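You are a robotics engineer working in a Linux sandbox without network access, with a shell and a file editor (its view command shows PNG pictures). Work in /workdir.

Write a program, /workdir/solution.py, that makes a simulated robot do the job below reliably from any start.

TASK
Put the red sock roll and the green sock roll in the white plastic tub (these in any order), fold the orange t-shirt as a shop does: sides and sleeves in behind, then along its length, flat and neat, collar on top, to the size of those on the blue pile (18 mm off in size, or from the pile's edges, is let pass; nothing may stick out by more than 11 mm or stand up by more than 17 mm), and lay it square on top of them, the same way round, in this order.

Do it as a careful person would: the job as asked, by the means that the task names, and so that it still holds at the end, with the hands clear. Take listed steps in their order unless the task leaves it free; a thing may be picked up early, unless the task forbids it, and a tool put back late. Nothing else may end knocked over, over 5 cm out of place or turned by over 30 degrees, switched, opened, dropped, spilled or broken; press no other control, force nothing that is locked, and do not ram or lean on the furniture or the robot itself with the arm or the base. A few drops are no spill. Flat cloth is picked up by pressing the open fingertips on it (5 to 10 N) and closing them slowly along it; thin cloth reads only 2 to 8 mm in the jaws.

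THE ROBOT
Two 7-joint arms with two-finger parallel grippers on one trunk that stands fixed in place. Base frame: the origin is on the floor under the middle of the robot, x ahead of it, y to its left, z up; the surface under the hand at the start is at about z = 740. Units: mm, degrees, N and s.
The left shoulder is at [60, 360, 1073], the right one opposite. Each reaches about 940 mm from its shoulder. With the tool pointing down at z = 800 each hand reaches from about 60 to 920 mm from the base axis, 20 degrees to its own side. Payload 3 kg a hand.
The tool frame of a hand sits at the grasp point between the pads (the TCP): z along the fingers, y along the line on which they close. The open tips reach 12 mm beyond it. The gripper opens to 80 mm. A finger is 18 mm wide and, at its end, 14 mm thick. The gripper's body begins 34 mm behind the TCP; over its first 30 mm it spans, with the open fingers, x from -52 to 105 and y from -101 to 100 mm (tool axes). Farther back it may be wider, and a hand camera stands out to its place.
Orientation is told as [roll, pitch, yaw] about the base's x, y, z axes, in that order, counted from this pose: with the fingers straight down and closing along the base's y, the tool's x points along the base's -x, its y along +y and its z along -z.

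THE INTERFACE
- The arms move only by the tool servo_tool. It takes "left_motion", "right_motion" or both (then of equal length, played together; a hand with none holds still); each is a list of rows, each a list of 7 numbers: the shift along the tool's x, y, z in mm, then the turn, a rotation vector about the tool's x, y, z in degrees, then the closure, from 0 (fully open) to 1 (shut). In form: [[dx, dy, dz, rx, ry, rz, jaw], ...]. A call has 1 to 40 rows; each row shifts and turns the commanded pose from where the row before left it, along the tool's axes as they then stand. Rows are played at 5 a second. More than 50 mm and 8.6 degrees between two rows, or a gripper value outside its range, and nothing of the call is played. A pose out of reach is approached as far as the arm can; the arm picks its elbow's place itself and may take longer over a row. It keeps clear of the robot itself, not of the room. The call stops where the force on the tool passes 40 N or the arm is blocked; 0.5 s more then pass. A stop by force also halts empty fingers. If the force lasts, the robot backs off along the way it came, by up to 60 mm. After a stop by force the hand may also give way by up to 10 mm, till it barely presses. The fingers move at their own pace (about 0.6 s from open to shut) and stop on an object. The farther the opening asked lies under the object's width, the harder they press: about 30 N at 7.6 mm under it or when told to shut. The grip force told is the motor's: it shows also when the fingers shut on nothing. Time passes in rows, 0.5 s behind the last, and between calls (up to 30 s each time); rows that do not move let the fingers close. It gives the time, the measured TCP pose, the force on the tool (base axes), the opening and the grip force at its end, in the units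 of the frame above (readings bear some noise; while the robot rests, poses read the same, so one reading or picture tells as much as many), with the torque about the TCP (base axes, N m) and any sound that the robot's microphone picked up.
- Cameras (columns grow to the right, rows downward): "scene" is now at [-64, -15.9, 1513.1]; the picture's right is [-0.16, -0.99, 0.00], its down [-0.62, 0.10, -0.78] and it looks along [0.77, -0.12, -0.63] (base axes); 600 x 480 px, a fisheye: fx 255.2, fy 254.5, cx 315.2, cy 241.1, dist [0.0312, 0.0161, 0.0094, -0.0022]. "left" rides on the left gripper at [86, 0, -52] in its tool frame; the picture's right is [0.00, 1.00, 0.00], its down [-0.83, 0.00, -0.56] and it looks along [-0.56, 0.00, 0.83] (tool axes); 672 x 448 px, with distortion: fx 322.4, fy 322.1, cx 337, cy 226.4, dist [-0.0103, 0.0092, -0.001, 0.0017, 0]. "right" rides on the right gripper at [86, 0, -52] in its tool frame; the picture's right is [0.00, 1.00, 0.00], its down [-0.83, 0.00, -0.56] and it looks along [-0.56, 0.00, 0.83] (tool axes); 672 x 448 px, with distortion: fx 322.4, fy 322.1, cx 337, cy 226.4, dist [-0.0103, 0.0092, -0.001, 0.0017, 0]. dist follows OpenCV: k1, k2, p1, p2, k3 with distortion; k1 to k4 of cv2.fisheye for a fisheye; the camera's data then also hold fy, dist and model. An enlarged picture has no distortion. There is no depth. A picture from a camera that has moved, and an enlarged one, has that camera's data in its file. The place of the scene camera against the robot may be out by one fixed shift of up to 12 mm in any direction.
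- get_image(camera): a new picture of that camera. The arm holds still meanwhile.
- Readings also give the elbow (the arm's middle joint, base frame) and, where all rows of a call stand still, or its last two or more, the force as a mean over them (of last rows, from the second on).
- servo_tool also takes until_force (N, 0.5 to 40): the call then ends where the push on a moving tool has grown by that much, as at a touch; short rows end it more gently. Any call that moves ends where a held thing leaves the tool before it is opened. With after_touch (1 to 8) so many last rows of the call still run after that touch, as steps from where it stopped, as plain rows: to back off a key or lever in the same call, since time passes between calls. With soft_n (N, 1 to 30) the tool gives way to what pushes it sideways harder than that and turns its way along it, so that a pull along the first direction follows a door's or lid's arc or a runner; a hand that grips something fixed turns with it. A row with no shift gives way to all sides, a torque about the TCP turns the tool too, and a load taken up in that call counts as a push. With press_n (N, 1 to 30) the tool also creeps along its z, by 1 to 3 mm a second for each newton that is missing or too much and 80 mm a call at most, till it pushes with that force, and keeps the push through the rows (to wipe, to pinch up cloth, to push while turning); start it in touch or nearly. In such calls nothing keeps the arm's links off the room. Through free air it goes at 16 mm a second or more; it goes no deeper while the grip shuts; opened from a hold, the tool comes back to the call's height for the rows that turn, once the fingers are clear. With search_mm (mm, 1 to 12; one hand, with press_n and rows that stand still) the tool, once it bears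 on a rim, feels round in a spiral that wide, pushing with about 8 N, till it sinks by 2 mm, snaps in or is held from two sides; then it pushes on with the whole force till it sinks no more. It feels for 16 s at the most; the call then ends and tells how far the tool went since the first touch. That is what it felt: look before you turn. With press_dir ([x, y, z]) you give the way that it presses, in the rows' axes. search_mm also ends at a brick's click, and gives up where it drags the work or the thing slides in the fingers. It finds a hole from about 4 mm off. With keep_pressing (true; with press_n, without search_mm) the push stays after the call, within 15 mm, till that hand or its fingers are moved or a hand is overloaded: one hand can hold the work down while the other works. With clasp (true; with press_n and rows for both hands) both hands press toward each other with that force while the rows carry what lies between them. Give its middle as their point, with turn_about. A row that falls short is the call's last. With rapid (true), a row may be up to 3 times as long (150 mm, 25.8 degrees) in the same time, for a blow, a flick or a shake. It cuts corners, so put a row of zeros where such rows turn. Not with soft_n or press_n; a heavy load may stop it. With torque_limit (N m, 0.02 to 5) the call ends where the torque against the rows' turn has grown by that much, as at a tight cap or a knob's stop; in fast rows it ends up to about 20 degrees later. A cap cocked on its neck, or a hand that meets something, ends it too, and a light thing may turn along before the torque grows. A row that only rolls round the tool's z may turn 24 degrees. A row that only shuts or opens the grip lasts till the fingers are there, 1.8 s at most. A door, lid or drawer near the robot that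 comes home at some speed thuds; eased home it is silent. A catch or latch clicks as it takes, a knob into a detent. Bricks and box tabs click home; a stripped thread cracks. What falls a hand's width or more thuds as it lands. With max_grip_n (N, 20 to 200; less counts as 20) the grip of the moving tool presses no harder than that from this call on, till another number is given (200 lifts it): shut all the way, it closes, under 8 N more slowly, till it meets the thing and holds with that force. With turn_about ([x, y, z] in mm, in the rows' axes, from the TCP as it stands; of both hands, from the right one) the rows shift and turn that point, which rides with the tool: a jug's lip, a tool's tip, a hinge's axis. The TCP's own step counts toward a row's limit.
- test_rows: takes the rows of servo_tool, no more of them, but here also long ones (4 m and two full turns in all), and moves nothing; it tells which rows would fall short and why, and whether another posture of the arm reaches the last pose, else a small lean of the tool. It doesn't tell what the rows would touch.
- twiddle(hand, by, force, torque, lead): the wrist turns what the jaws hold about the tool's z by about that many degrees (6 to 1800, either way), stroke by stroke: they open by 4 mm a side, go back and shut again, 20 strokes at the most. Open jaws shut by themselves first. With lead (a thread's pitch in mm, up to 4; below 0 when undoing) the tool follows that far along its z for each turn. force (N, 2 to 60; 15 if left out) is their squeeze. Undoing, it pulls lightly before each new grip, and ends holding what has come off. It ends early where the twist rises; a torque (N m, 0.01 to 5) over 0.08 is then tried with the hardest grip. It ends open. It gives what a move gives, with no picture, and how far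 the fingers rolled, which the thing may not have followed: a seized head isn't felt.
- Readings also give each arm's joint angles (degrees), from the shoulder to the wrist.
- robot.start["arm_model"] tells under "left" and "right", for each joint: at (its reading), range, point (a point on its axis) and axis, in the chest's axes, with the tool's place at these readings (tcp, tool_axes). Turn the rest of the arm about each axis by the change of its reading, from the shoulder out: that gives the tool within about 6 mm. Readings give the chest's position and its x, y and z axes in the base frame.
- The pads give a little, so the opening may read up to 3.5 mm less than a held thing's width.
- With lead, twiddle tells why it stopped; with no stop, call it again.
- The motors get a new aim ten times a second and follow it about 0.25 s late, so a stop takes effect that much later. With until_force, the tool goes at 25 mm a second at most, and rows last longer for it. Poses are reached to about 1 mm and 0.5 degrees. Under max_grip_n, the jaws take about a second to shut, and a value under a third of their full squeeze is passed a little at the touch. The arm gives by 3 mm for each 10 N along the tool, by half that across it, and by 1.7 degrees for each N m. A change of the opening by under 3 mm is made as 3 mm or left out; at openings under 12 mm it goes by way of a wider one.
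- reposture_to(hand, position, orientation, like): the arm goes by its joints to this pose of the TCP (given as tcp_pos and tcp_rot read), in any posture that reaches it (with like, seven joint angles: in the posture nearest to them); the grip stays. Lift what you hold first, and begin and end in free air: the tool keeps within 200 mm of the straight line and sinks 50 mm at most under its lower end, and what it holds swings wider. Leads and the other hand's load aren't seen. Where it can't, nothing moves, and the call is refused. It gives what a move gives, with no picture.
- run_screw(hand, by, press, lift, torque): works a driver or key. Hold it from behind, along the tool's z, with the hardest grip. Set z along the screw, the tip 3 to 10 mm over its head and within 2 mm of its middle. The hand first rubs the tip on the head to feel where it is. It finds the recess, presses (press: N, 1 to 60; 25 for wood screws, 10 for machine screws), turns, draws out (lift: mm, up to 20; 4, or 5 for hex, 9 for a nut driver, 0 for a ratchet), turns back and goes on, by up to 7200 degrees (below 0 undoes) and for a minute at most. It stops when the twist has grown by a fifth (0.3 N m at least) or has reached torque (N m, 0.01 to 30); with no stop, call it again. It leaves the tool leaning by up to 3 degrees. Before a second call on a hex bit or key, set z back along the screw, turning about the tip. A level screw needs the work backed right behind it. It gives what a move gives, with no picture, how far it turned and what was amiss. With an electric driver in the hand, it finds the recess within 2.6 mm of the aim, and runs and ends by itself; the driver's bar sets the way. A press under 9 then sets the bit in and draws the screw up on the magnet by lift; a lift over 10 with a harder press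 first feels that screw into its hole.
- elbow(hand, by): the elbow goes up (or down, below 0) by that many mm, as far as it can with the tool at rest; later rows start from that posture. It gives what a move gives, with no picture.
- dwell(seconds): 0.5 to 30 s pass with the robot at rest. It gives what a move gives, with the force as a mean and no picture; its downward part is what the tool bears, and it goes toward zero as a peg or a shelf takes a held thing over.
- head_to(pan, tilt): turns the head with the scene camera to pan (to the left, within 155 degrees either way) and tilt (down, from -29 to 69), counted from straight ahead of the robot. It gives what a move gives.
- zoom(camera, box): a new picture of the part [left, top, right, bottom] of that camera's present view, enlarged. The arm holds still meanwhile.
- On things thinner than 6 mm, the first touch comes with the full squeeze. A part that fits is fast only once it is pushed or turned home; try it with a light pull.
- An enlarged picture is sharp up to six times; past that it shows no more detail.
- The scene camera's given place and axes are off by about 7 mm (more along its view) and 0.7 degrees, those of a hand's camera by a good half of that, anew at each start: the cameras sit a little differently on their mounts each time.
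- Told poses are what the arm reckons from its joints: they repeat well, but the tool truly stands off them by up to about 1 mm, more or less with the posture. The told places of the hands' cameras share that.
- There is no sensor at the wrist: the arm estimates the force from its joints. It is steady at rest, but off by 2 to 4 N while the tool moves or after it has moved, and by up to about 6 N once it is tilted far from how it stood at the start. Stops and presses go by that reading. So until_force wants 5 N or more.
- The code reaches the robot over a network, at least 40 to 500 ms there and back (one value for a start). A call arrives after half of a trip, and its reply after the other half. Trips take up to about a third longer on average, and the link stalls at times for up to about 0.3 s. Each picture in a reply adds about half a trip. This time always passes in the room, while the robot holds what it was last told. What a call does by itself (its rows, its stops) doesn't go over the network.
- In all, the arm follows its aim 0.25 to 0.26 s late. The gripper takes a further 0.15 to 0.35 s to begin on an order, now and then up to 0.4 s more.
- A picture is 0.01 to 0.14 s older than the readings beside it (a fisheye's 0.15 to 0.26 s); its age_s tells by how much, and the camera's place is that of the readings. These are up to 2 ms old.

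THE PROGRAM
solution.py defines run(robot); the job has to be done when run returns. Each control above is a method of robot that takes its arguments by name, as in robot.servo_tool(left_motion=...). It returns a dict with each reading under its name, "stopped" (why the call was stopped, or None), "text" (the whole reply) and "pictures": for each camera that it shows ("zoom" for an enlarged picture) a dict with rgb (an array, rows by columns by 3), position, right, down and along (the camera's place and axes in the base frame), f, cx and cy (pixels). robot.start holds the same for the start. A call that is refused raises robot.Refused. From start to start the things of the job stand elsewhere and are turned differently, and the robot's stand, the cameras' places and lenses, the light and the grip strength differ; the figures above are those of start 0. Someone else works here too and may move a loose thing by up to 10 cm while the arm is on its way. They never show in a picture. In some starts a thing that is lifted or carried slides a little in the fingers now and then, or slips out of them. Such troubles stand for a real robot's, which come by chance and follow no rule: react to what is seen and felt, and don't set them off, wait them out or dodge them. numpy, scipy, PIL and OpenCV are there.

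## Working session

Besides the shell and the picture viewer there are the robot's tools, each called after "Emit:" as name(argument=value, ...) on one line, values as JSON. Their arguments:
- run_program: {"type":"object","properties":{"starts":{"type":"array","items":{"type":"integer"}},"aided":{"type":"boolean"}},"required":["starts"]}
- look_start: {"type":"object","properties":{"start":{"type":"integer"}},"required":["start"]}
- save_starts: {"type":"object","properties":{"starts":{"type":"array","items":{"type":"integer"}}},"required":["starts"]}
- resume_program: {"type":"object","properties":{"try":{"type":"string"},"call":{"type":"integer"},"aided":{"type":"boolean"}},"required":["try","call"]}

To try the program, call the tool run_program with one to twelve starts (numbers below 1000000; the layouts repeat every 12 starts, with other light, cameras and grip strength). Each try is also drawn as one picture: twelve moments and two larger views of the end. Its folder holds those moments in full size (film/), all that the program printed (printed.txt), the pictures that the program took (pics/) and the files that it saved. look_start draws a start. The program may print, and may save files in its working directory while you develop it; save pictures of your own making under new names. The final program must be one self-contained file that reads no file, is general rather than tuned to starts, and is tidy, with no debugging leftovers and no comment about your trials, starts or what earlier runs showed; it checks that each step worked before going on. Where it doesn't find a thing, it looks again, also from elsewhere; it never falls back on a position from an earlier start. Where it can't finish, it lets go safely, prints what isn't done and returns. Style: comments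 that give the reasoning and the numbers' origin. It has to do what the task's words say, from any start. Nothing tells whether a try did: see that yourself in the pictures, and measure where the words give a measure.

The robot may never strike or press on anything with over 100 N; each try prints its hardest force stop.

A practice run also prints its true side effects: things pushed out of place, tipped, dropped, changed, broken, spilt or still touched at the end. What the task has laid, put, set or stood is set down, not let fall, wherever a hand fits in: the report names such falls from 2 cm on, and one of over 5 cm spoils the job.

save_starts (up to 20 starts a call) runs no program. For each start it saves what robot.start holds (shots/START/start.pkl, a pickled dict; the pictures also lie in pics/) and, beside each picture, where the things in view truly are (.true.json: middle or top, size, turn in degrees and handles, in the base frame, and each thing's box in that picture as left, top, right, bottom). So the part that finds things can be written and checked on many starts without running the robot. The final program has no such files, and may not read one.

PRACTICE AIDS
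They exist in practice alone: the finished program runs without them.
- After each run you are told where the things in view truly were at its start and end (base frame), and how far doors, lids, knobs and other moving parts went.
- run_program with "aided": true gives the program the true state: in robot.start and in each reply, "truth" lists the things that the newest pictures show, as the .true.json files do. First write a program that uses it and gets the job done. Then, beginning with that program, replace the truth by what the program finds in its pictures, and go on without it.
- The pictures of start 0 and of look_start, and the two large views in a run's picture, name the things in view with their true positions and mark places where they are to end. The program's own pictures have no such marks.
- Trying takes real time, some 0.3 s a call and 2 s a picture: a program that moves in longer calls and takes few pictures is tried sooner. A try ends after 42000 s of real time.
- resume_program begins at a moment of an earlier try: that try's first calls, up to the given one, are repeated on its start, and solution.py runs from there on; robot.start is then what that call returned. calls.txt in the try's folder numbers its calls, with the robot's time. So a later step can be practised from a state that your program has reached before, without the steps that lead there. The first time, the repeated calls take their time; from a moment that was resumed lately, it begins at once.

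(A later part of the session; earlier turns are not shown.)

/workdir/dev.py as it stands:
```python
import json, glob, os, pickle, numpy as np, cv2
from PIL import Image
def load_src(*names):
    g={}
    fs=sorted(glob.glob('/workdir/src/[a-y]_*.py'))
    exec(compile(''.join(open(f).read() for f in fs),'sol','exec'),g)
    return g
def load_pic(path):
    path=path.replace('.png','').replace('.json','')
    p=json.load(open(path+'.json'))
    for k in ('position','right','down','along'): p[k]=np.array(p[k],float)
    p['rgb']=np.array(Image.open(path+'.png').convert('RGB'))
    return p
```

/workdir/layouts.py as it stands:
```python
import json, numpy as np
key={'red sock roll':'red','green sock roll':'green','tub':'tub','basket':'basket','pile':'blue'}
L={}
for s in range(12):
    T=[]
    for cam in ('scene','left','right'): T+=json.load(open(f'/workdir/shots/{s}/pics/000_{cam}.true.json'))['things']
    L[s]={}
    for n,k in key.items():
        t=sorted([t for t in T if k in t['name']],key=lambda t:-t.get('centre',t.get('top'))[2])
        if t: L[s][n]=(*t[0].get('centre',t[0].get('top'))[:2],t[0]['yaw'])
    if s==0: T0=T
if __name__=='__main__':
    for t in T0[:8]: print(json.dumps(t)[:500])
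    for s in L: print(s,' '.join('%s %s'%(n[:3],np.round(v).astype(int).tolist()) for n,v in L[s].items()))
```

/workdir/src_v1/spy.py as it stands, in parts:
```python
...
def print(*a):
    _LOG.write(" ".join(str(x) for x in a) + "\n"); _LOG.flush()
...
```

Emit:
run_program(starts=[0,2,3,4,6,8,10,11])

```text
start 0: the program ran to its end; ended at 284 s after 98 calls; force stops 0; side effects: wa pile was pushed out of place; picture: runs/008_start0/film.png
truly, at the start (base frame, mm): red sock roll middle [627.0, -194.0, 762.0], turned -79.0 degrees; tub top [941.0, -318.0, 744.0], turned -84.0 degrees; green sock roll middle [760.0, -197.0, 762.0], turned -99.0 degrees; orange t-shirt middle [735.0, 362.0, 769.0], its own corners (two of the hem, then the upper outer ends) [[723.0, 277.0, 746.0], [768.0, 355.0, 758.0], [633.0, 356.0, 745.0], [806.0, 336.0, 745.0]], the middle of its top edge [659.0, 440.0, 747.0], 19% lying open; folded blue t-shirt middle [698.0, -389.0, 771.0], turned -75.0 degrees; grey laundry basket middle [733.0, 370.0, 770.0], turned -99.0 degrees; folded blue t-shirt middle [705.0, -393.0, 750.0], turned -77.0 degrees
truly, at the end (base frame, mm): red sock roll middle [936.0, -357.0, 766.0], turned 6.0 degrees; tub top [941.0, -318.0, 744.0], turned -84.0 degrees; green sock roll middle [926.0, -284.0, 766.0], turned 6.0 degrees; orange t-shirt middle [735.0, 362.0, 769.0], its own corners (two of the hem, then the upper outer ends) [[723.0, 277.0, 746.0], [768.0, 355.0, 758.0], [633.0, 356.0, 745.0], [806.0, 336.0, 745.0]], the middle of its top edge [659.0, 440.0, 747.0], 19% lying open; grey laundry basket middle [733.0, 370.0, 770.0], turned -99.0 degrees; folded blue t-shirt middle [648.0, -246.0, 771.0],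 turned -69.0 degrees; folded blue t-shirt middle [656.0, -248.0, 750.0], turned -72.0 degrees

start 2: the program ran to its end; ended at 191 s after 73 calls; force stops 0; side effects: wa pile was pushed out of place; picture: runs/008_start2/film.png
truly, at the start (base frame, mm): red sock roll middle [624.0, -332.0, 762.0], turned -104.0 degrees; tub top [936.0, -455.0, 744.0], turned -86.0 degrees; green sock roll middle [750.0, -349.0, 762.0], turned -94.0 degrees; orange t-shirt middle [712.0, 191.0, 769.0], its own corners (two of the hem, then the upper outer ends) [[716.0, 105.0, 746.0], [744.0, 190.0, 758.0], [613.0, 165.0, 745.0], [785.0, 178.0, 745.0]], the middle of its top edge [622.0, 253.0, 747.0], 19% lying open; grey laundry basket middle [708.0, 198.0, 770.0], turned -88.0 degrees; folded blue t-shirt middle [683.0, -526.0, 771.0], turned -97.0 degrees; folded blue t-shirt middle [689.0, -532.0, 750.0], turned -100.0 degrees
truly, at the end (base frame, mm): red sock roll middle [930.0, -492.0, 766.0], turned 5.0 degrees; tub top [935.0, -453.0, 744.0], turned -86.0 degrees; green sock roll middle [922.0, -419.0, 766.0], turned 5.0 degrees; orange t-shirt middle [712.0, 191.0, 769.0], its own corners (two of the hem, then the upper outer ends) [[716.0, 105.0, 746.0], [744.0, 190.0, 758.0], [613.0, 165.0, 745.0], [785.0, 178.0, 745.0]], the middle of its top edge [622.0, 253.0, 747.0], 19% lying open; folded blue t-shirt middle [692.0, -372.0, 771.0], turned -91.0 degrees; folded blue t-shirt middle [698.0, -378.0, 750.0], turned -94.0 degrees; grey laundry basket middle [708.0, 198.0, 770.0], turned -88.0 degrees

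start 3: the program ran to its end; ended at 257 s after 89 calls; force stops 0; side effects: wa pile was pushed out of place; picture: runs/008_start3/film.png
truly, at the start (base frame, mm): red sock roll middle [621.0, -221.0, 762.0], turned -62.0 degrees; tub top [927.0, -335.0, 744.0], turned -83.0 degrees; green sock roll middle [744.0, -229.0, 762.0], turned -93.0 degrees; orange t-shirt middle [711.0, 285.0, 769.0], its own corners (two of the hem, then the upper outer ends) [[713.0, 199.0, 746.0], [744.0, 283.0, 758.0], [612.0, 262.0, 745.0], [785.0, 270.0, 745.0]], the middle of its top edge [624.0, 350.0, 747.0], 19% lying open; grey laundry basket middle [708.0, 292.0, 770.0], turned -90.0 degrees; folded blue t-shirt middle [693.0, -427.0, 771.0], turned -89.0 degrees; folded blue t-shirt middle [699.0, -432.0, 750.0], turned -92.0 degrees
truly, at the end (base frame, mm): red sock roll middle [922.0, -371.0, 766.0], turned 6.0 degrees; tub top [927.0, -334.0, 744.0], turned -83.0 degrees; green sock roll middle [912.0, -307.0, 767.0], turned 7.0 degrees; orange t-shirt middle [711.0, 285.0, 769.0], its own corners (two of the hem, then the upper outer ends) [[713.0, 199.0, 746.0], [744.0, 283.0, 758.0], [612.0, 262.0, 745.0], [785.0, 270.0, 745.0]], the middle of its top edge [624.0, 350.0, 747.0], 19% lying open; folded blue t-shirt middle [677.0, -273.0, 771.0], turned -83.0 degrees; grey laundry basket middle [708.0, 292.0, 770.0], turned -90.0 degrees; folded blue t-shirt middle [684.0, -278.0, 750.0], turned -86.0 degrees

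start 4: the program ran to its end; ended at 189 s after 73 calls; force stops 0; side effects: wa pile was pushed out of place; picture: runs/008_start4/film.png
truly, at the start (base frame, mm): red sock roll middle [613.0, -292.0, 762.0], turned -109.0 degrees; tub top [947.0, -403.0, 744.0], turned -96.0 degrees; green sock roll middle [747.0, -297.0, 762.0], turned -94.0 degrees; orange t-shirt middle [723.0, 261.0, 769.0], its own corners (two of the hem, then the upper outer ends) [[707.0, 177.0, 746.0], [755.0, 253.0, 758.0], [621.0, 259.0, 745.0], [792.0, 232.0, 745.0]], the middle of its top edge [650.0, 342.0, 747.0], 19% lying open; folded blue t-shirt middle [678.0, -482.0, 771.0], turned -95.0 degrees; folded blue t-shirt middle [684.0, -488.0, 750.0], turned -98.0 degrees; grey laundry basket middle [721.0, 269.0, 770.0], turned -101.0 degrees
truly, at the end (base frame, mm): red sock roll middle [938.0, -368.0, 766.0], turned -6.0 degrees; tub top [947.0, -404.0, 744.0], turned -96.0 degrees; green sock roll middle [931.0, -439.0, 766.0], turned -6.0 degrees; orange t-shirt middle [723.0, 261.0, 769.0], its own corners (two of the hem, then the upper outer ends) [[707.0, 177.0, 746.0], [755.0, 253.0, 758.0], [621.0, 259.0, 745.0], [792.0, 232.0, 745.0]], the middle of its top edge [650.0, 342.0, 747.0], 19% lying open; folded blue t-shirt middle [681.0, -330.0, 771.0], turned -90.0 degrees; folded blue t-shirt middle [688.0, -335.0, 750.0], turned -92.0 degrees; grey laundry basket middle [721.0, 269.0, 770.0], turned -101.0 degrees

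start 6: the program ran to its end; ended at 207 s after 73 calls; force stops 0; side effects: wa pile was pushed out of place; picture: runs/008_start6/film.png
truly, at the start (base frame, mm): red sock roll middle [637.0, -39.0, 762.0], turned -91.0 degrees; tub top [935.0, -177.0, 744.0], turned -83.0 degrees; green sock roll middle [760.0, -32.0, 762.0], turned -113.0 degrees; orange t-shirt middle [716.0, 459.0, 769.0], its own corners (two of the hem, then the upper outer ends) [[712.0, 373.0, 746.0], [749.0, 455.0, 758.0], [615.0, 442.0, 745.0], [788.0, 439.0, 745.0]], the middle of its top edge [633.0, 529.0, 747.0], 19% lying open; folded blue t-shirt middle [699.0, -215.0, 771.0], turned -89.0 degrees; folded blue t-shirt middle [705.0, -220.0, 750.0], turned -91.0 degrees; grey laundry basket middle [713.0, 466.0, 770.0], turned -93.0 degrees
truly, at the end (base frame, mm): red sock roll middle [924.0, -140.0, 766.0], turned 8.0 degrees; tub top [935.0, -177.0, 744.0], turned -83.0 degrees; green sock roll middle [938.0, -214.0, 766.0], turned 4.0 degrees; orange t-shirt middle [716.0, 459.0, 769.0], its own corners (two of the hem, then the upper outer ends) [[712.0, 373.0, 746.0], [749.0, 455.0, 758.0], [615.0, 442.0, 745.0], [788.0, 439.0, 745.0]], the middle of its top edge [633.0, 529.0, 747.0], 19% lying open; grey laundry basket middle [713.0, 466.0, 770.0], turned -93.0 degrees; folded blue t-shirt middle [687.0, -61.0, 771.0], turned -84.0 degrees; folded blue t-shirt middle [694.0, -66.0, 750.0], turned -86.0 degrees; white plastic tub middle [935.0, -177.0, 762.0], turned -83.0 degrees

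start 8: the program ran to its end; ended at 249 s after 88 calls; force stops 0; side effects: wa pile was pushed out of place; picture: runs/008_start8/film.png
truly, at the start (base frame, mm): red sock roll middle [635.0, -121.0, 762.0], turned -111.0 degrees; tub top [943.0, -264.0, 744.0], turned -96.0 degrees; green sock roll middle [737.0, -150.0, 762.0], turned -106.0 degrees; orange t-shirt middle [738.0, 391.0, 769.0], its own corners (two of the hem, then the upper outer ends) [[744.0, 305.0, 746.0], [771.0, 391.0, 758.0], [640.0, 363.0, 745.0], [813.0, 379.0, 745.0]], the middle of its top edge [648.0, 452.0, 747.0], 19% lying open; folded blue t-shirt middle [699.0, -315.0, 771.0], turned -89.0 degrees; folded blue t-shirt middle [705.0, -320.0, 750.0], turned -91.0 degrees; grey laundry basket middle [735.0, 398.0, 770.0], turned -87.0 degrees
truly, at the end (base frame, mm): red sock roll middle [938.0, -227.0, 766.0], turned -6.0 degrees; tub top [943.0, -265.0, 744.0], turned -95.0 degrees; green sock roll middle [931.0, -298.0, 766.0], turned -5.0 degrees; orange t-shirt middle [738.0, 391.0, 769.0], its own corners (two of the hem, then the upper outer ends) [[744.0, 305.0, 746.0], [771.0, 391.0, 758.0], [640.0, 363.0, 745.0], [813.0, 379.0, 745.0]], the middle of its top edge [648.0, 452.0, 747.0], 19% lying open; grey laundry basket middle [735.0, 398.0, 770.0], turned -87.0 degrees; folded blue t-shirt middle [691.0, -161.0, 771.0], turned -84.0 degrees; folded blue t-shirt middle [697.0, -166.0, 750.0], turned -87.0 degrees

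start 10: the program ran to its end; ended at 275 s after 89 calls; force stops 0; side effects: wa pile was pushed out of place; picture: runs/008_start10/film.png
truly, at the start (base frame, mm): red sock roll middle [655.0, -141.0, 762.0], turned -112.0 degrees; tub top [909.0, -249.0, 744.0], turned -92.0 degrees; green sock roll middle [777.0, -132.0, 762.0], turned -106.0 degrees; orange t-shirt middle [724.0, 407.0, 769.0], its own corners (two of the hem, then the upper outer ends) [[737.0, 322.0, 746.0], [756.0, 410.0, 758.0], [628.0, 370.0, 745.0], [799.0, 402.0, 745.0]], the middle of its top edge [628.0, 458.0, 747.0], 19% lying open; grey laundry basket middle [719.0, 414.0, 770.0], turned -81.0 degrees
truly, at the end (base frame, mm): red sock roll middle [901.0, -205.0, 766.0], turned 1.0 degrees; tub top [907.0, -248.0, 744.0], turned -92.0 degrees; green sock roll middle [900.0, -284.0, 766.0], turned -3.0 degrees; orange t-shirt middle [724.0, 407.0, 769.0], its own corners (two of the hem, then the upper outer ends) [[737.0, 322.0, 746.0], [756.0, 410.0, 758.0], [628.0, 370.0, 745.0], [799.0, 402.0, 745.0]], the middle of its top edge [628.0, 458.0, 747.0], 19% lying open; grey laundry basket middle [719.0, 414.0, 770.0], turned -81.0 degrees; folded blue t-shirt middle [667.0, -181.0, 771.0], turned -84.0 degrees; folded blue t-shirt middle [674.0, -185.0, 750.0], turned -87.0 degrees; white plastic tub middle [907.0, -248.0, 762.0], turned -92.0 degrees

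start 11: the program ran to its end; ended at 200 s after 73 calls; force stops 0; side effects: wa pile was pushed out of place; picture: runs/008_start11/film.png
truly, at the start (base frame, mm): red sock roll middle [615.0, -332.0, 762.0], turned -116.0 degrees; tub top [941.0, -440.0, 744.0], turned -83.0 degrees; green sock roll middle [757.0, -322.0, 762.0], turned -107.0 degrees; orange t-shirt middle [723.0, 219.0, 769.0], its own corners (two of the hem, then the upper outer ends) [[718.0, 133.0, 746.0], [755.0, 215.0, 758.0], [622.0, 203.0, 745.0], [795.0, 199.0, 745.0]], the middle of its top edge [640.0, 290.0, 747.0], 19% lying open; grey laundry basket middle [720.0, 227.0, 770.0], turned -94.0 degrees; folded blue t-shirt middle [681.0, -510.0, 771.0], turned -89.0 degrees; folded blue t-shirt middle [688.0, -515.0, 750.0], turned -91.0 degrees
truly, at the end (base frame, mm): red sock roll middle [937.0, -476.0, 766.0], turned 7.0 degrees; tub top [940.0, -438.0, 744.0], turned -84.0 degrees; green sock roll middle [926.0, -404.0, 766.0], turned 6.0 degrees; orange t-shirt middle [723.0, 219.0, 769.0], its own corners (two of the hem, then the upper outer ends) [[718.0, 133.0, 746.0], [755.0, 215.0, 758.0], [622.0, 203.0, 745.0], [795.0, 199.0, 745.0]], the middle of its top edge [640.0, 290.0, 747.0], 19% lying open; folded blue t-shirt middle [665.0, -358.0, 771.0], turned -82.0 degrees; folded blue t-shirt middle [672.0, -363.0, 750.0], turned -85.0 degrees; grey laundry basket middle [720.0, 227.0, 770.0], turned -94.0 degrees
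```

```bash
cd /workdir; for s in 0 2 3 4 6 8 10 11; do echo == $s; grep -E "^(CONFIG|TROUBLE|front|socks|pushed|pile|Trace)" runs/008_start$s/log.txt | cut -c1-200; done; grep -E "meet|stopped" runs/008_start2/log.txt | cut -c1-330 | head -12
```

```text
== 0
front 530.5 mounts {'left': array([-9. ,  1.5,  7.4, -0.4, -0.4,  0.6]), 'right': array([ 4.4,  1.7, -0.9, -0. ,  0.4,  0.2])}
socks done
CONFIG y=-16 far left -180.0 (0, 0) 0 (0, 0) False gap 248 [ 757.1  -16.4  753.5 -180.2    2.    -0.9   40. ] [509.1 -16.  754.4   0.1   0.   -0.1  40. ]
CONFIG y=-16 far left -180.0 (0, 0) 0 (20, 0) False gap 164 [ 756.5  -16.3  754.5 -180.     1.7   -1.2   40. ] [592.9 -16.7 753.5   0.3  20.2  -0.1  40. ]
CONFIG y=-16 far left 0 (0, 0) 0 (20, 0) False gap 171 [756.8 -16.6 754.1  -0.    1.5  -0.9  40. ] [585.9 -16.2 753.4   0.3  20.    0.1  40. ]
CONFIG y=-16 far left -180.0 (0, -10.0) 0 (12, 10.0) False gap 153 [ 756.   -15.2  754.4 -180.1    0.1  -10.    40. ] [603.3 -14.9 754.4   0.   12.3  10.1  40. ]
CONFIG y=-16 far right 180.0 (0, 0) 0 (0, 0) False gap 238 [756.8 -16.5 753.8 180.3  -0.    0.3  40. ] [518.6 -17.  753.4   0.2  -0.2   0.1  40. ]
CONFIG y=-16 far right 180.0 (0, 0) 0 (20, 0) False gap 156 [757.  -15.7 753.6 180.   -0.1  -0.2  40. ] [601.3 -16.  754.8   0.2  20.4  -0.   40. ]
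CONFIG y=-16 far right 0 (0, 0) 0 (20, 0) False gap 161 [756.8 -16.2 753.8   0.   -0.1  -0.2  40. ] [595.9 -15.4 753.7  -0.1  20.1  -0.   40. ]
CONFIG y=-16 far right 180.0 (0, 10.0) 0 (12, -10.0) False gap 154 [757.9 -15.7 754.3 179.7   0.3  10.3  40. ] [603.4 -17.1 754.1   0.   12.1  -9.9  40. ]
pushed [-2.9 -1.6  1. ]
pile [ 694.6 -391.7] 15.255118370056152 -> [ 647.4 -251.6] 21.03750991821289
== 2
front 530.5 mounts {'left': array([-2.8, -3. , -0.5,  0.3, -0.4, -0.1]), 'right': array([ 2.9,  1.5, -7.3, -0.2,  0.4,  0.4])}
socks done
CONFIG y=-152 far right 180.0 (0, 0) 0 (0, 0) False gap 243 [ 756.9 -152.7  754.3  179.8    0.1   -0.    40. ] [ 513.4 -152.7  753.7    0.1    0.2    0.    40. ]
CONFIG y=-152 far right 180.0 (0, 0) 0 (20, 0) False gap 156 [ 757.1 -152.7  754.3  180.1   -0.3   -0.1   40. ] [ 601.5 -151.6  752.9    0.1   20.1    0.1   40. ]
CONFIG y=-152 far right 0 (0, 0) 0 (20, 0) False gap 159 [ 757.  -152.5  753.4   -0.1    0.1    0.2   40. ] [ 597.6 -152.2  753.8   -0.1   19.9    0.2   40. ]
CONFIG y=-152 far right 180.0 (0, 10.0) 0 (12, -10.0) False gap 158 [ 757.2 -153.   755.   180.    -0.2   10.1   40. ] [ 599.  -153.2  754.2    0.2   11.9  -10.    40. ]
pushed [-0.6  0.1 -0.8]
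pile [ 681.1 -529. ] -6.7098388671875 -> [ 689.1 -378.4] -0.818450927734375
== 3
front 529.0 mounts {'left': array([ 3.7, -5. , -8.7,  0.1, -0.5,  0.2]), 'right': array([-3.9, -1.6,  2.2, -0.3,  0.2, -0.3])}
socks done
CONFIG y=-53 far left -180.0 (0, 0) 0 (0, 0) False gap 249 [ 756.8  -52.2  753.9 -180.1    6.    -3.5   40. ] [508.2 -53.1 754.1  -0.1   0.2   0.3  40. ]
CONFIG y=-53 far left -180.0 (0, 0) 0 (20, 0) False gap 176 [ 756.8  -52.5  753.8 -180.2    6.1   -3.2   40. ] [581.  -53.5 753.2  -0.1  19.8  -0.2  40. ]
CONFIG y=-53 far left 0 (0, 0) 0 (20, 0) False gap 177 [757.3 -53.2 753.9  -0.1   6.1  -3.6  40. ] [580.7 -52.9 754.7  -0.1  19.9  -0.   40. ]
CONFIG y=-53 far left -180.0 (0, -10.0) 0 (12, 10.0) False gap 153 [ 757.4  -51.4  754.  -180.2    1.9  -10.9   40. ] [604.3 -52.  754.3   0.2  12.   10.1  40. ]
CONFIG y=-53 far right 180.0 (0, 0) 0 (0, 0) False gap 249 [757.  -52.  753.3 180.    0.1  -0.2  40. ] [507.9 -52.4 754.   -0.   -0.3   0.1  40. ]
CONFIG y=-53 far right 180.0 (0, 0) 0 (20, 0) False gap 161 [757.4 -52.3 754.7 180.    0.    0.2  40. ] [595.9 -53.5 753.6  -0.1  20.   -0.   40. ]
CONFIG y=-53 far right 0 (0, 0) 0 (20, 0) False gap 166 [757.2 -52.8 753.4   0.    0.1   0.1  40. ] [590.7 -52.5 754.    0.1  20.1  -0.2  40. ]
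CONFIG y=-53 far right 180.0 (0, 10.0) 0 (12, -10.0) False gap 161 [757.5 -52.5 753.9 180.3   0.2   9.8  40. ] [596.  -53.1 753.8   0.2  11.8 -10.   40. ]
pushed [ 0.5 -1.5  2. ]
pile [ 689.3 -428.8] 1.6365771293640137 -> [ 673.8 -278.7] 8.972626686096191
== 4
front 529.0 mounts {'left': array([-0.8,  2.3,  2.1,  0.2,  0.2,  0.1]), 'right': array([-4.7,  2.1, -5.2,  0.1, -0.1, -0.1])}
socks done
CONFIG y=-109 far right 180.0 (0, 0) 0 (0, 0) False gap 238 [ 756.9 -108.9  754.4  180.1    0.    -0.1   40. ] [ 518.8 -108.9  753.8   -0.3   -0.3   -0.1   40. ]
CONFIG y=-109 far right 180.0 (0, 0) 0 (20, 0) False gap 153 [ 757.8 -108.6  754.1  179.9    0.1   -0.3   40. ] [ 604.7 -108.6  754.    -0.3   20.    -0.2   40. ]
CONFIG y=-109 far right 0 (0, 0) 0 (20, 0) False gap 157 [ 756.6 -109.1  753.4    0.2   -0.3   -0.1   40. ] [ 599.7 -109.1  753.4    0.2   20.1   -0.    40. ]
CONFIG y=-109 far right 180.0 (0, 10.0) 0 (12, -10.0) False gap 152 [ 756.9 -109.6  754.1  180.2   -0.    10.    40. ] [ 604.5 -108.8  754.4   -0.1   12.1  -10.1   40. ]
pushed [-0.6 -0.7  2.2]
pile [ 674.9 -484.4] -5.102165222167969 -> [ 679.  -335.2] 0.0
== 6
front 529.0 mounts {'left': array([-0.2, -1.2, -0.1, -0.4, -0.3, -0.2]), 'right': array([ 5.5, -0.9, -3. , -0.3, -0.5,  0.2])}
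socks done
CONFIG y=156 far left -180.0 (0, 0) 0 (0, 0) False gap 254 [ 756.9  156.4  754.8 -180.4    0.2    0.2   40. ] [502.5 155.5 754.5   0.1  -0.1  -0.   40. ]
CONFIG y=156 far left -180.0 (0, 0) 0 (20, 0) False gap 160 [ 757.2  155.3  754.5 -180.1    0.1    0.1   40. ] [596.8 155.9 753.4   0.1  19.8  -0.1  40. ]
CONFIG y=156 far left 0 (0, 0) 0 (20, 0) False gap 160 [757.4 155.5 754.3  -0.   -0.1   0.1  40. ] [597.8 155.  754.3   0.1  20.1  -0.1  40. ]
CONFIG y=156 far left -180.0 (0, -10.0) 0 (12, 10.0) False gap 161 [ 756.6  155.3  753.8 -180.1    0.1   -9.9   40. ] [595.7 156.2 753.4   0.   12.    9.9  40. ]
pushed [-1.2 -0.5  3.1]
pile [ 696.3 -215.4] 1.0416266918182373 -> [684.8 -65.9] 6.8090500831604
== 8
front 530.5 mounts {'left': array([-1.1,  3.6, -1.3,  0.2,  0.2,  0.1]), 'right': array([ 4.7, -4.7, -7.3, -0.5,  0.2,  0.1])}
socks done
CONFIG y=58 far left -180.0 (0, 0) 0 (0, 0) False gap 244 [ 757.2   58.3  754.  -180.     0.1    0.1   40. ] [513.   58.3 754.7   0.1   0.2   0.1  40. ]
CONFIG y=58 far left -180.0 (0, 0) 0 (20, 0) False gap 156 [ 757.5   57.9  754.1 -179.8    0.    -0.1   40. ] [601.3  57.4 754.   -0.3  20.3  -0.2  40. ]
CONFIG y=58 far left 0 (0, 0) 0 (20, 0) False gap 161 [756.6  57.7 753.9  -0.2  -0.   -0.2  40. ] [595.2  57.9 753.4   0.   20.3  -0.3  40. ]
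CONFIG y=58 far left -180.0 (0, -10.0) 0 (12, 10.0) False gap 156 [ 756.8   58.3  754.1 -180.2    0.2   -9.9   40. ] [601.   58.7 754.5  -0.1  11.9   9.9  40. ]
CONFIG y=58 far right 180.0 (0, 0) 0 (0, 0) False gap 254 [756.7  58.4 754.5 179.9   7.    4.3  40. ] [502.5  58.9 754.6  -0.1  -0.1   0.2  40. ]
CONFIG y=58 far right 180.0 (0, 0) 0 (20, 0) False gap 180 [757.2  58.4 754.3 179.9   6.9   4.   40. ] [577.1  58.3 754.    0.2  20.1  -0.2  40. ]
CONFIG y=58 far right 0 (0, 0) 0 (20, 0) False gap 188 [757.3  58.2 754.7  -0.3   6.9   3.8  40. ] [569.6  56.9 754.9   0.3  19.7   0.   40. ]
CONFIG y=58 far right 180.0 (0, 10.0) 0 (12, -10.0) False gap 163 [757.1  57.9 753.7 180.1   2.3  11.4  40. ] [594.2  57.3 754.9   0.   12.  -10.1  40. ]
pushed [-0.6 -2.6  2. ]
pile [ 697. -315.] 0.0 -> [ 687.6 -166.3] 6.458817005157471
== 10
front 530.5 mounts {'left': array([-3. ,  1.4,  1.8, -0.3, -0.1, -0.4]), 'right': array([ 1.5, -3.2, -1. , -0.6,  0.1, -0.2])}
socks done
CONFIG y=39 far left -180.0 (0, 0) 0 (0, 0) False gap 242 [ 757.5   38.9  754.6 -179.9   -0.1   -0.    40. ] [515.   38.8 754.9   0.3   0.    0.   40. ]
CONFIG y=39 far left -180.0 (0, 0) 0 (20, 0) False gap 157 [ 756.9   39.   754.2 -180.3    0.1    0.3   40. ] [599.4  39.5 753.   -0.2  19.7   0.1  40. ]
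CONFIG y=39 far left 0 (0, 0) 0 (20, 0) False gap 161 [756.7  38.8 754.5   0.4  -0.4   0.1  40. ] [595.3  39.6 753.7   0.2  20.3   0.3  40. ]
CONFIG y=39 far left -180.0 (0, -10.0) 0 (12, 10.0) False gap 154 [ 756.5   38.5  753.9 -180.2   -0.   -10.    40. ] [602.7  39.9 754.6  -0.   12.1  10.1  40. ]
CONFIG y=39 far right 180.0 (0, 0) 0 (0, 0) False gap 245 [756.7  39.4 753.6 179.8   4.3   2.3  40. ] [511.4  39.5 754.5  -0.3   0.3  -0.1  40. ]
CONFIG y=39 far right 180.0 (0, 0) 0 (20, 0) False gap 171 [757.3  39.3 754.1 180.    4.3   2.6  40. ] [586.4  38.9 754.6   0.2  19.9  -0.1  40. ]
CONFIG y=39 far right 0 (0, 0) 0 (20, 0) False gap 176 [757.1  39.  754.    0.1   4.4   2.3  40. ] [581.4  39.  753.9   0.1  20.1   0.2  40. ]
CONFIG y=39 far right 180.0 (0, 10.0) 0 (12, -10.0) False gap 154 [756.3  38.8 754.4 180.    0.2   9.9  40. ] [601.9  38.3 754.4  -0.4  12.  -10.   40. ]
pushed [-0.5 -2.1  4.2]
pile [ 675.2 -336. ] 0.0 -> [ 665.1 -185.6] 6.340191841125488
== 11
front 530.5 mounts {'left': array([ 3.4, -0.9, -5.1,  0.1, -0.2,  0.1]), 'right': array([ 2.9,  2.9, -4.9,  0. , -0.3,  0.3])}
socks done
CONFIG y=-136 far right 180.0 (0, 0) 0 (0, 0) False gap 241 [ 757.3 -135.9  753.5  179.9   -0.1   -0.1   40. ] [ 516.7 -135.6  753.5   -0.3    0.1    0.3   40. ]
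CONFIG y=-136 far right 180.0 (0, 0) 0 (20, 0) False gap 155 [ 757.4 -135.8  753.8  179.9    0.     0.    40. ] [ 602.9 -135.4  754.4    0.3   19.9    0.    40. ]
CONFIG y=-136 far right 0 (0, 0) 0 (20, 0) False gap 157 [ 757.  -136.3  754.1    0.1   -0.     0.2   40. ] [ 600.4 -135.6  754.2    0.2   20.1    0.2   40. ]
CONFIG y=-136 far right 180.0 (0, 10.0) 0 (12, -10.0) False gap 154 [ 756.8 -135.5  754.1  180.     0.    10.1   40. ] [ 602.8 -135.9  752.9    0.2   11.9   -9.9   40. ]
pushed [-1.1 -1.6  1.1]
pile [ 678.3 -511.9] 2.12109637260437 -> [ 663.5 -363. ] 7.4958577156066895
  #52 servo t=106.9(+2.0) w=416 19r  L[ 513 -153  766][0 0 0] w40.0 F[1 1 0] R[ 757 -153  766][  0   0 180] w39.8 F[ 1 -2 -2] left hand out of reach, approached as far as the arm can: row 6 (row 6: the arm would meet the other arm; short by 6.0 mm and 0.0 degrees)
  #56 servo t=127.8(+4.2) w=482 19r  L[ 597 -152  764][  0 -20   0] w40.0 F[ 3 -1  1] R[ 757 -153  766][   0    0 -180] w39.8 F[1 0 0] left hand out of reach, approached as far as the arm can: row 17 (row 17: the arm would meet the other arm; short by 4.0 mm and 0.0 degrees)
  #60 servo t=146.8(+1.7) w=539 7r  L[ 594 -152  765][  0 -20   0] w40.0 F[ 0 -1  1] R[ 757 -152  765][0 0 0] w40.4 F[ 1 -1  2] left hand out of reach, approached as far as the arm can: row 5 (row 5: the arm would meet the other arm; short by 8.0 mm and 0.0 degrees)
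  #64 servo t=166.1(+4.2) w=594 19r  L[ 596 -151  766][-10 -12   1] w40.0 F[1 1 1] R[ 757 -155  767][ -10    0 -180] w39.8 F[-1  1 -1] left hand out of reach, approached as far as the arm can: row 17 (row 17: the arm would meet the other arm; short by 6.0 mm and 0.0 degrees)
```

```bash
cd /workdir
cat > t_e.py <<'E'
from dev import *
from layouts import L
g=load_src()
for s in (0,2,3,4,6,8,10,11):
    fs=sorted(glob.glob(f'runs/008_start{s}/pics/0*_left.png'))
    p=load_pic(fs[4]); print(s,fs[4][-12:],np.round(p['position']),np.round(g['table_edges'](p)),L[s]['basket'])
E
python3 t_e.py; cat runs/008_start2/log.txt | cut -c1-150 | head -16
```

```text
0 018_left.png [ 589.  350. 1174.] [553. 528.] (733.0, 370.0, -99.0)
2 018_left.png [ 589.  349. 1173.] [553. 387.] (708.0, 198.0, -88.0)
3 018_left.png [ 587.  349. 1174.] [554. 486.] (708.0, 292.0, -90.0)
4 018_left.png [ 589.  350. 1173.] [552. 430.] (721.0, 269.0, -101.0)
6 018_left.png [ 589.  350. 1173.] [554. 675.] (713.0, 466.0, -93.0)
8 018_left.png [ 588.  351. 1174.] [552. 580.] (735.0, 398.0, -87.0)
10 018_left.png [ 587.  350. 1173.] [552. 374.] (719.0, 414.0, -81.0)
11 018_left.png [ 590.  349. 1173.] [552. 384.] (720.0, 227.0, -94.0)
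  #1 servo t=1.1(+1.1) w=4 2r  L[ 642  130 1110][ 0 10  0] w80.0 F[2 1 0] R[ 520 -470 1043][0 0 0] w80.0 F[3 1 0] 
  #2 get_i t=1.1(+0.0) w=6 left
  #3 servo t=4.4(+3.3) w=16 11r  L[660  59 971][  0   0 -90] w80.0 F[3 0 0] R[ 520 -470 1042][0 0 0] w80.0 F[ 1 -1 -1] 
  #4 get_i t=4.4(+0.0) w=18 left
  #5 servo t=7.9(+3.5) w=29 12r  L[700  40 999][   0   25 -180] w80.0 F[ 1 -2  1] R[ 520 -470 1041][0 0 0] w80.0 F[ 0 -1  0] 
  #6 get_i t=7.9(+0.0) w=32 left
  #7 servo t=14.2(+6.3) w=51 22r  L[ 518  469 1040][0 0 0] w80.0 F[1 2 0] R[ 643 -131 1111][ 0 10  0] w80.0 F[ 2  0 -1] 
  #8 get_i t=14.2(+0.0) w=54 right
  #9 servo t=18.3(+4.1) w=66 11r  L[ 520  471 1042][0 0 0] w80.0 F[0 0 0] R[660 -60 970][ 0  0 90] w80.0 F[ 0  0 -1] 
  #10 get_i t=18.3(+0.0) w=68 right
  #11 servo t=21.9(+3.6) w=78 12r  L[ 520  470 1042][0 0 0] w80.0 F[2 0 0] R[701 -40 999][   0   25 -180] w80.0 F[-1 -2 -1] 
  #12 get_i t=21.9(+0.0) w=80 right
  #13 servo t=29.7(+7.8) w=103 23r  L[ 671  349 1114][0 4 0] w80.0 F[2 0 1] R[ 668 -350 1115][0 4 0] w80.0 F[ 2 -1 -1] 
  #14 get_i t=29.7(+0.0) w=105 left
  #15 get_i t=29.7(+0.0) w=108 right
front 530.5 mounts {'left': array([-2.8, -3. , -0.5,  0.3, -0.4, -0.1]), 'right': array([ 2.9,  1.5, -7.3, -0.2,  0.4,  0.4])}
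```

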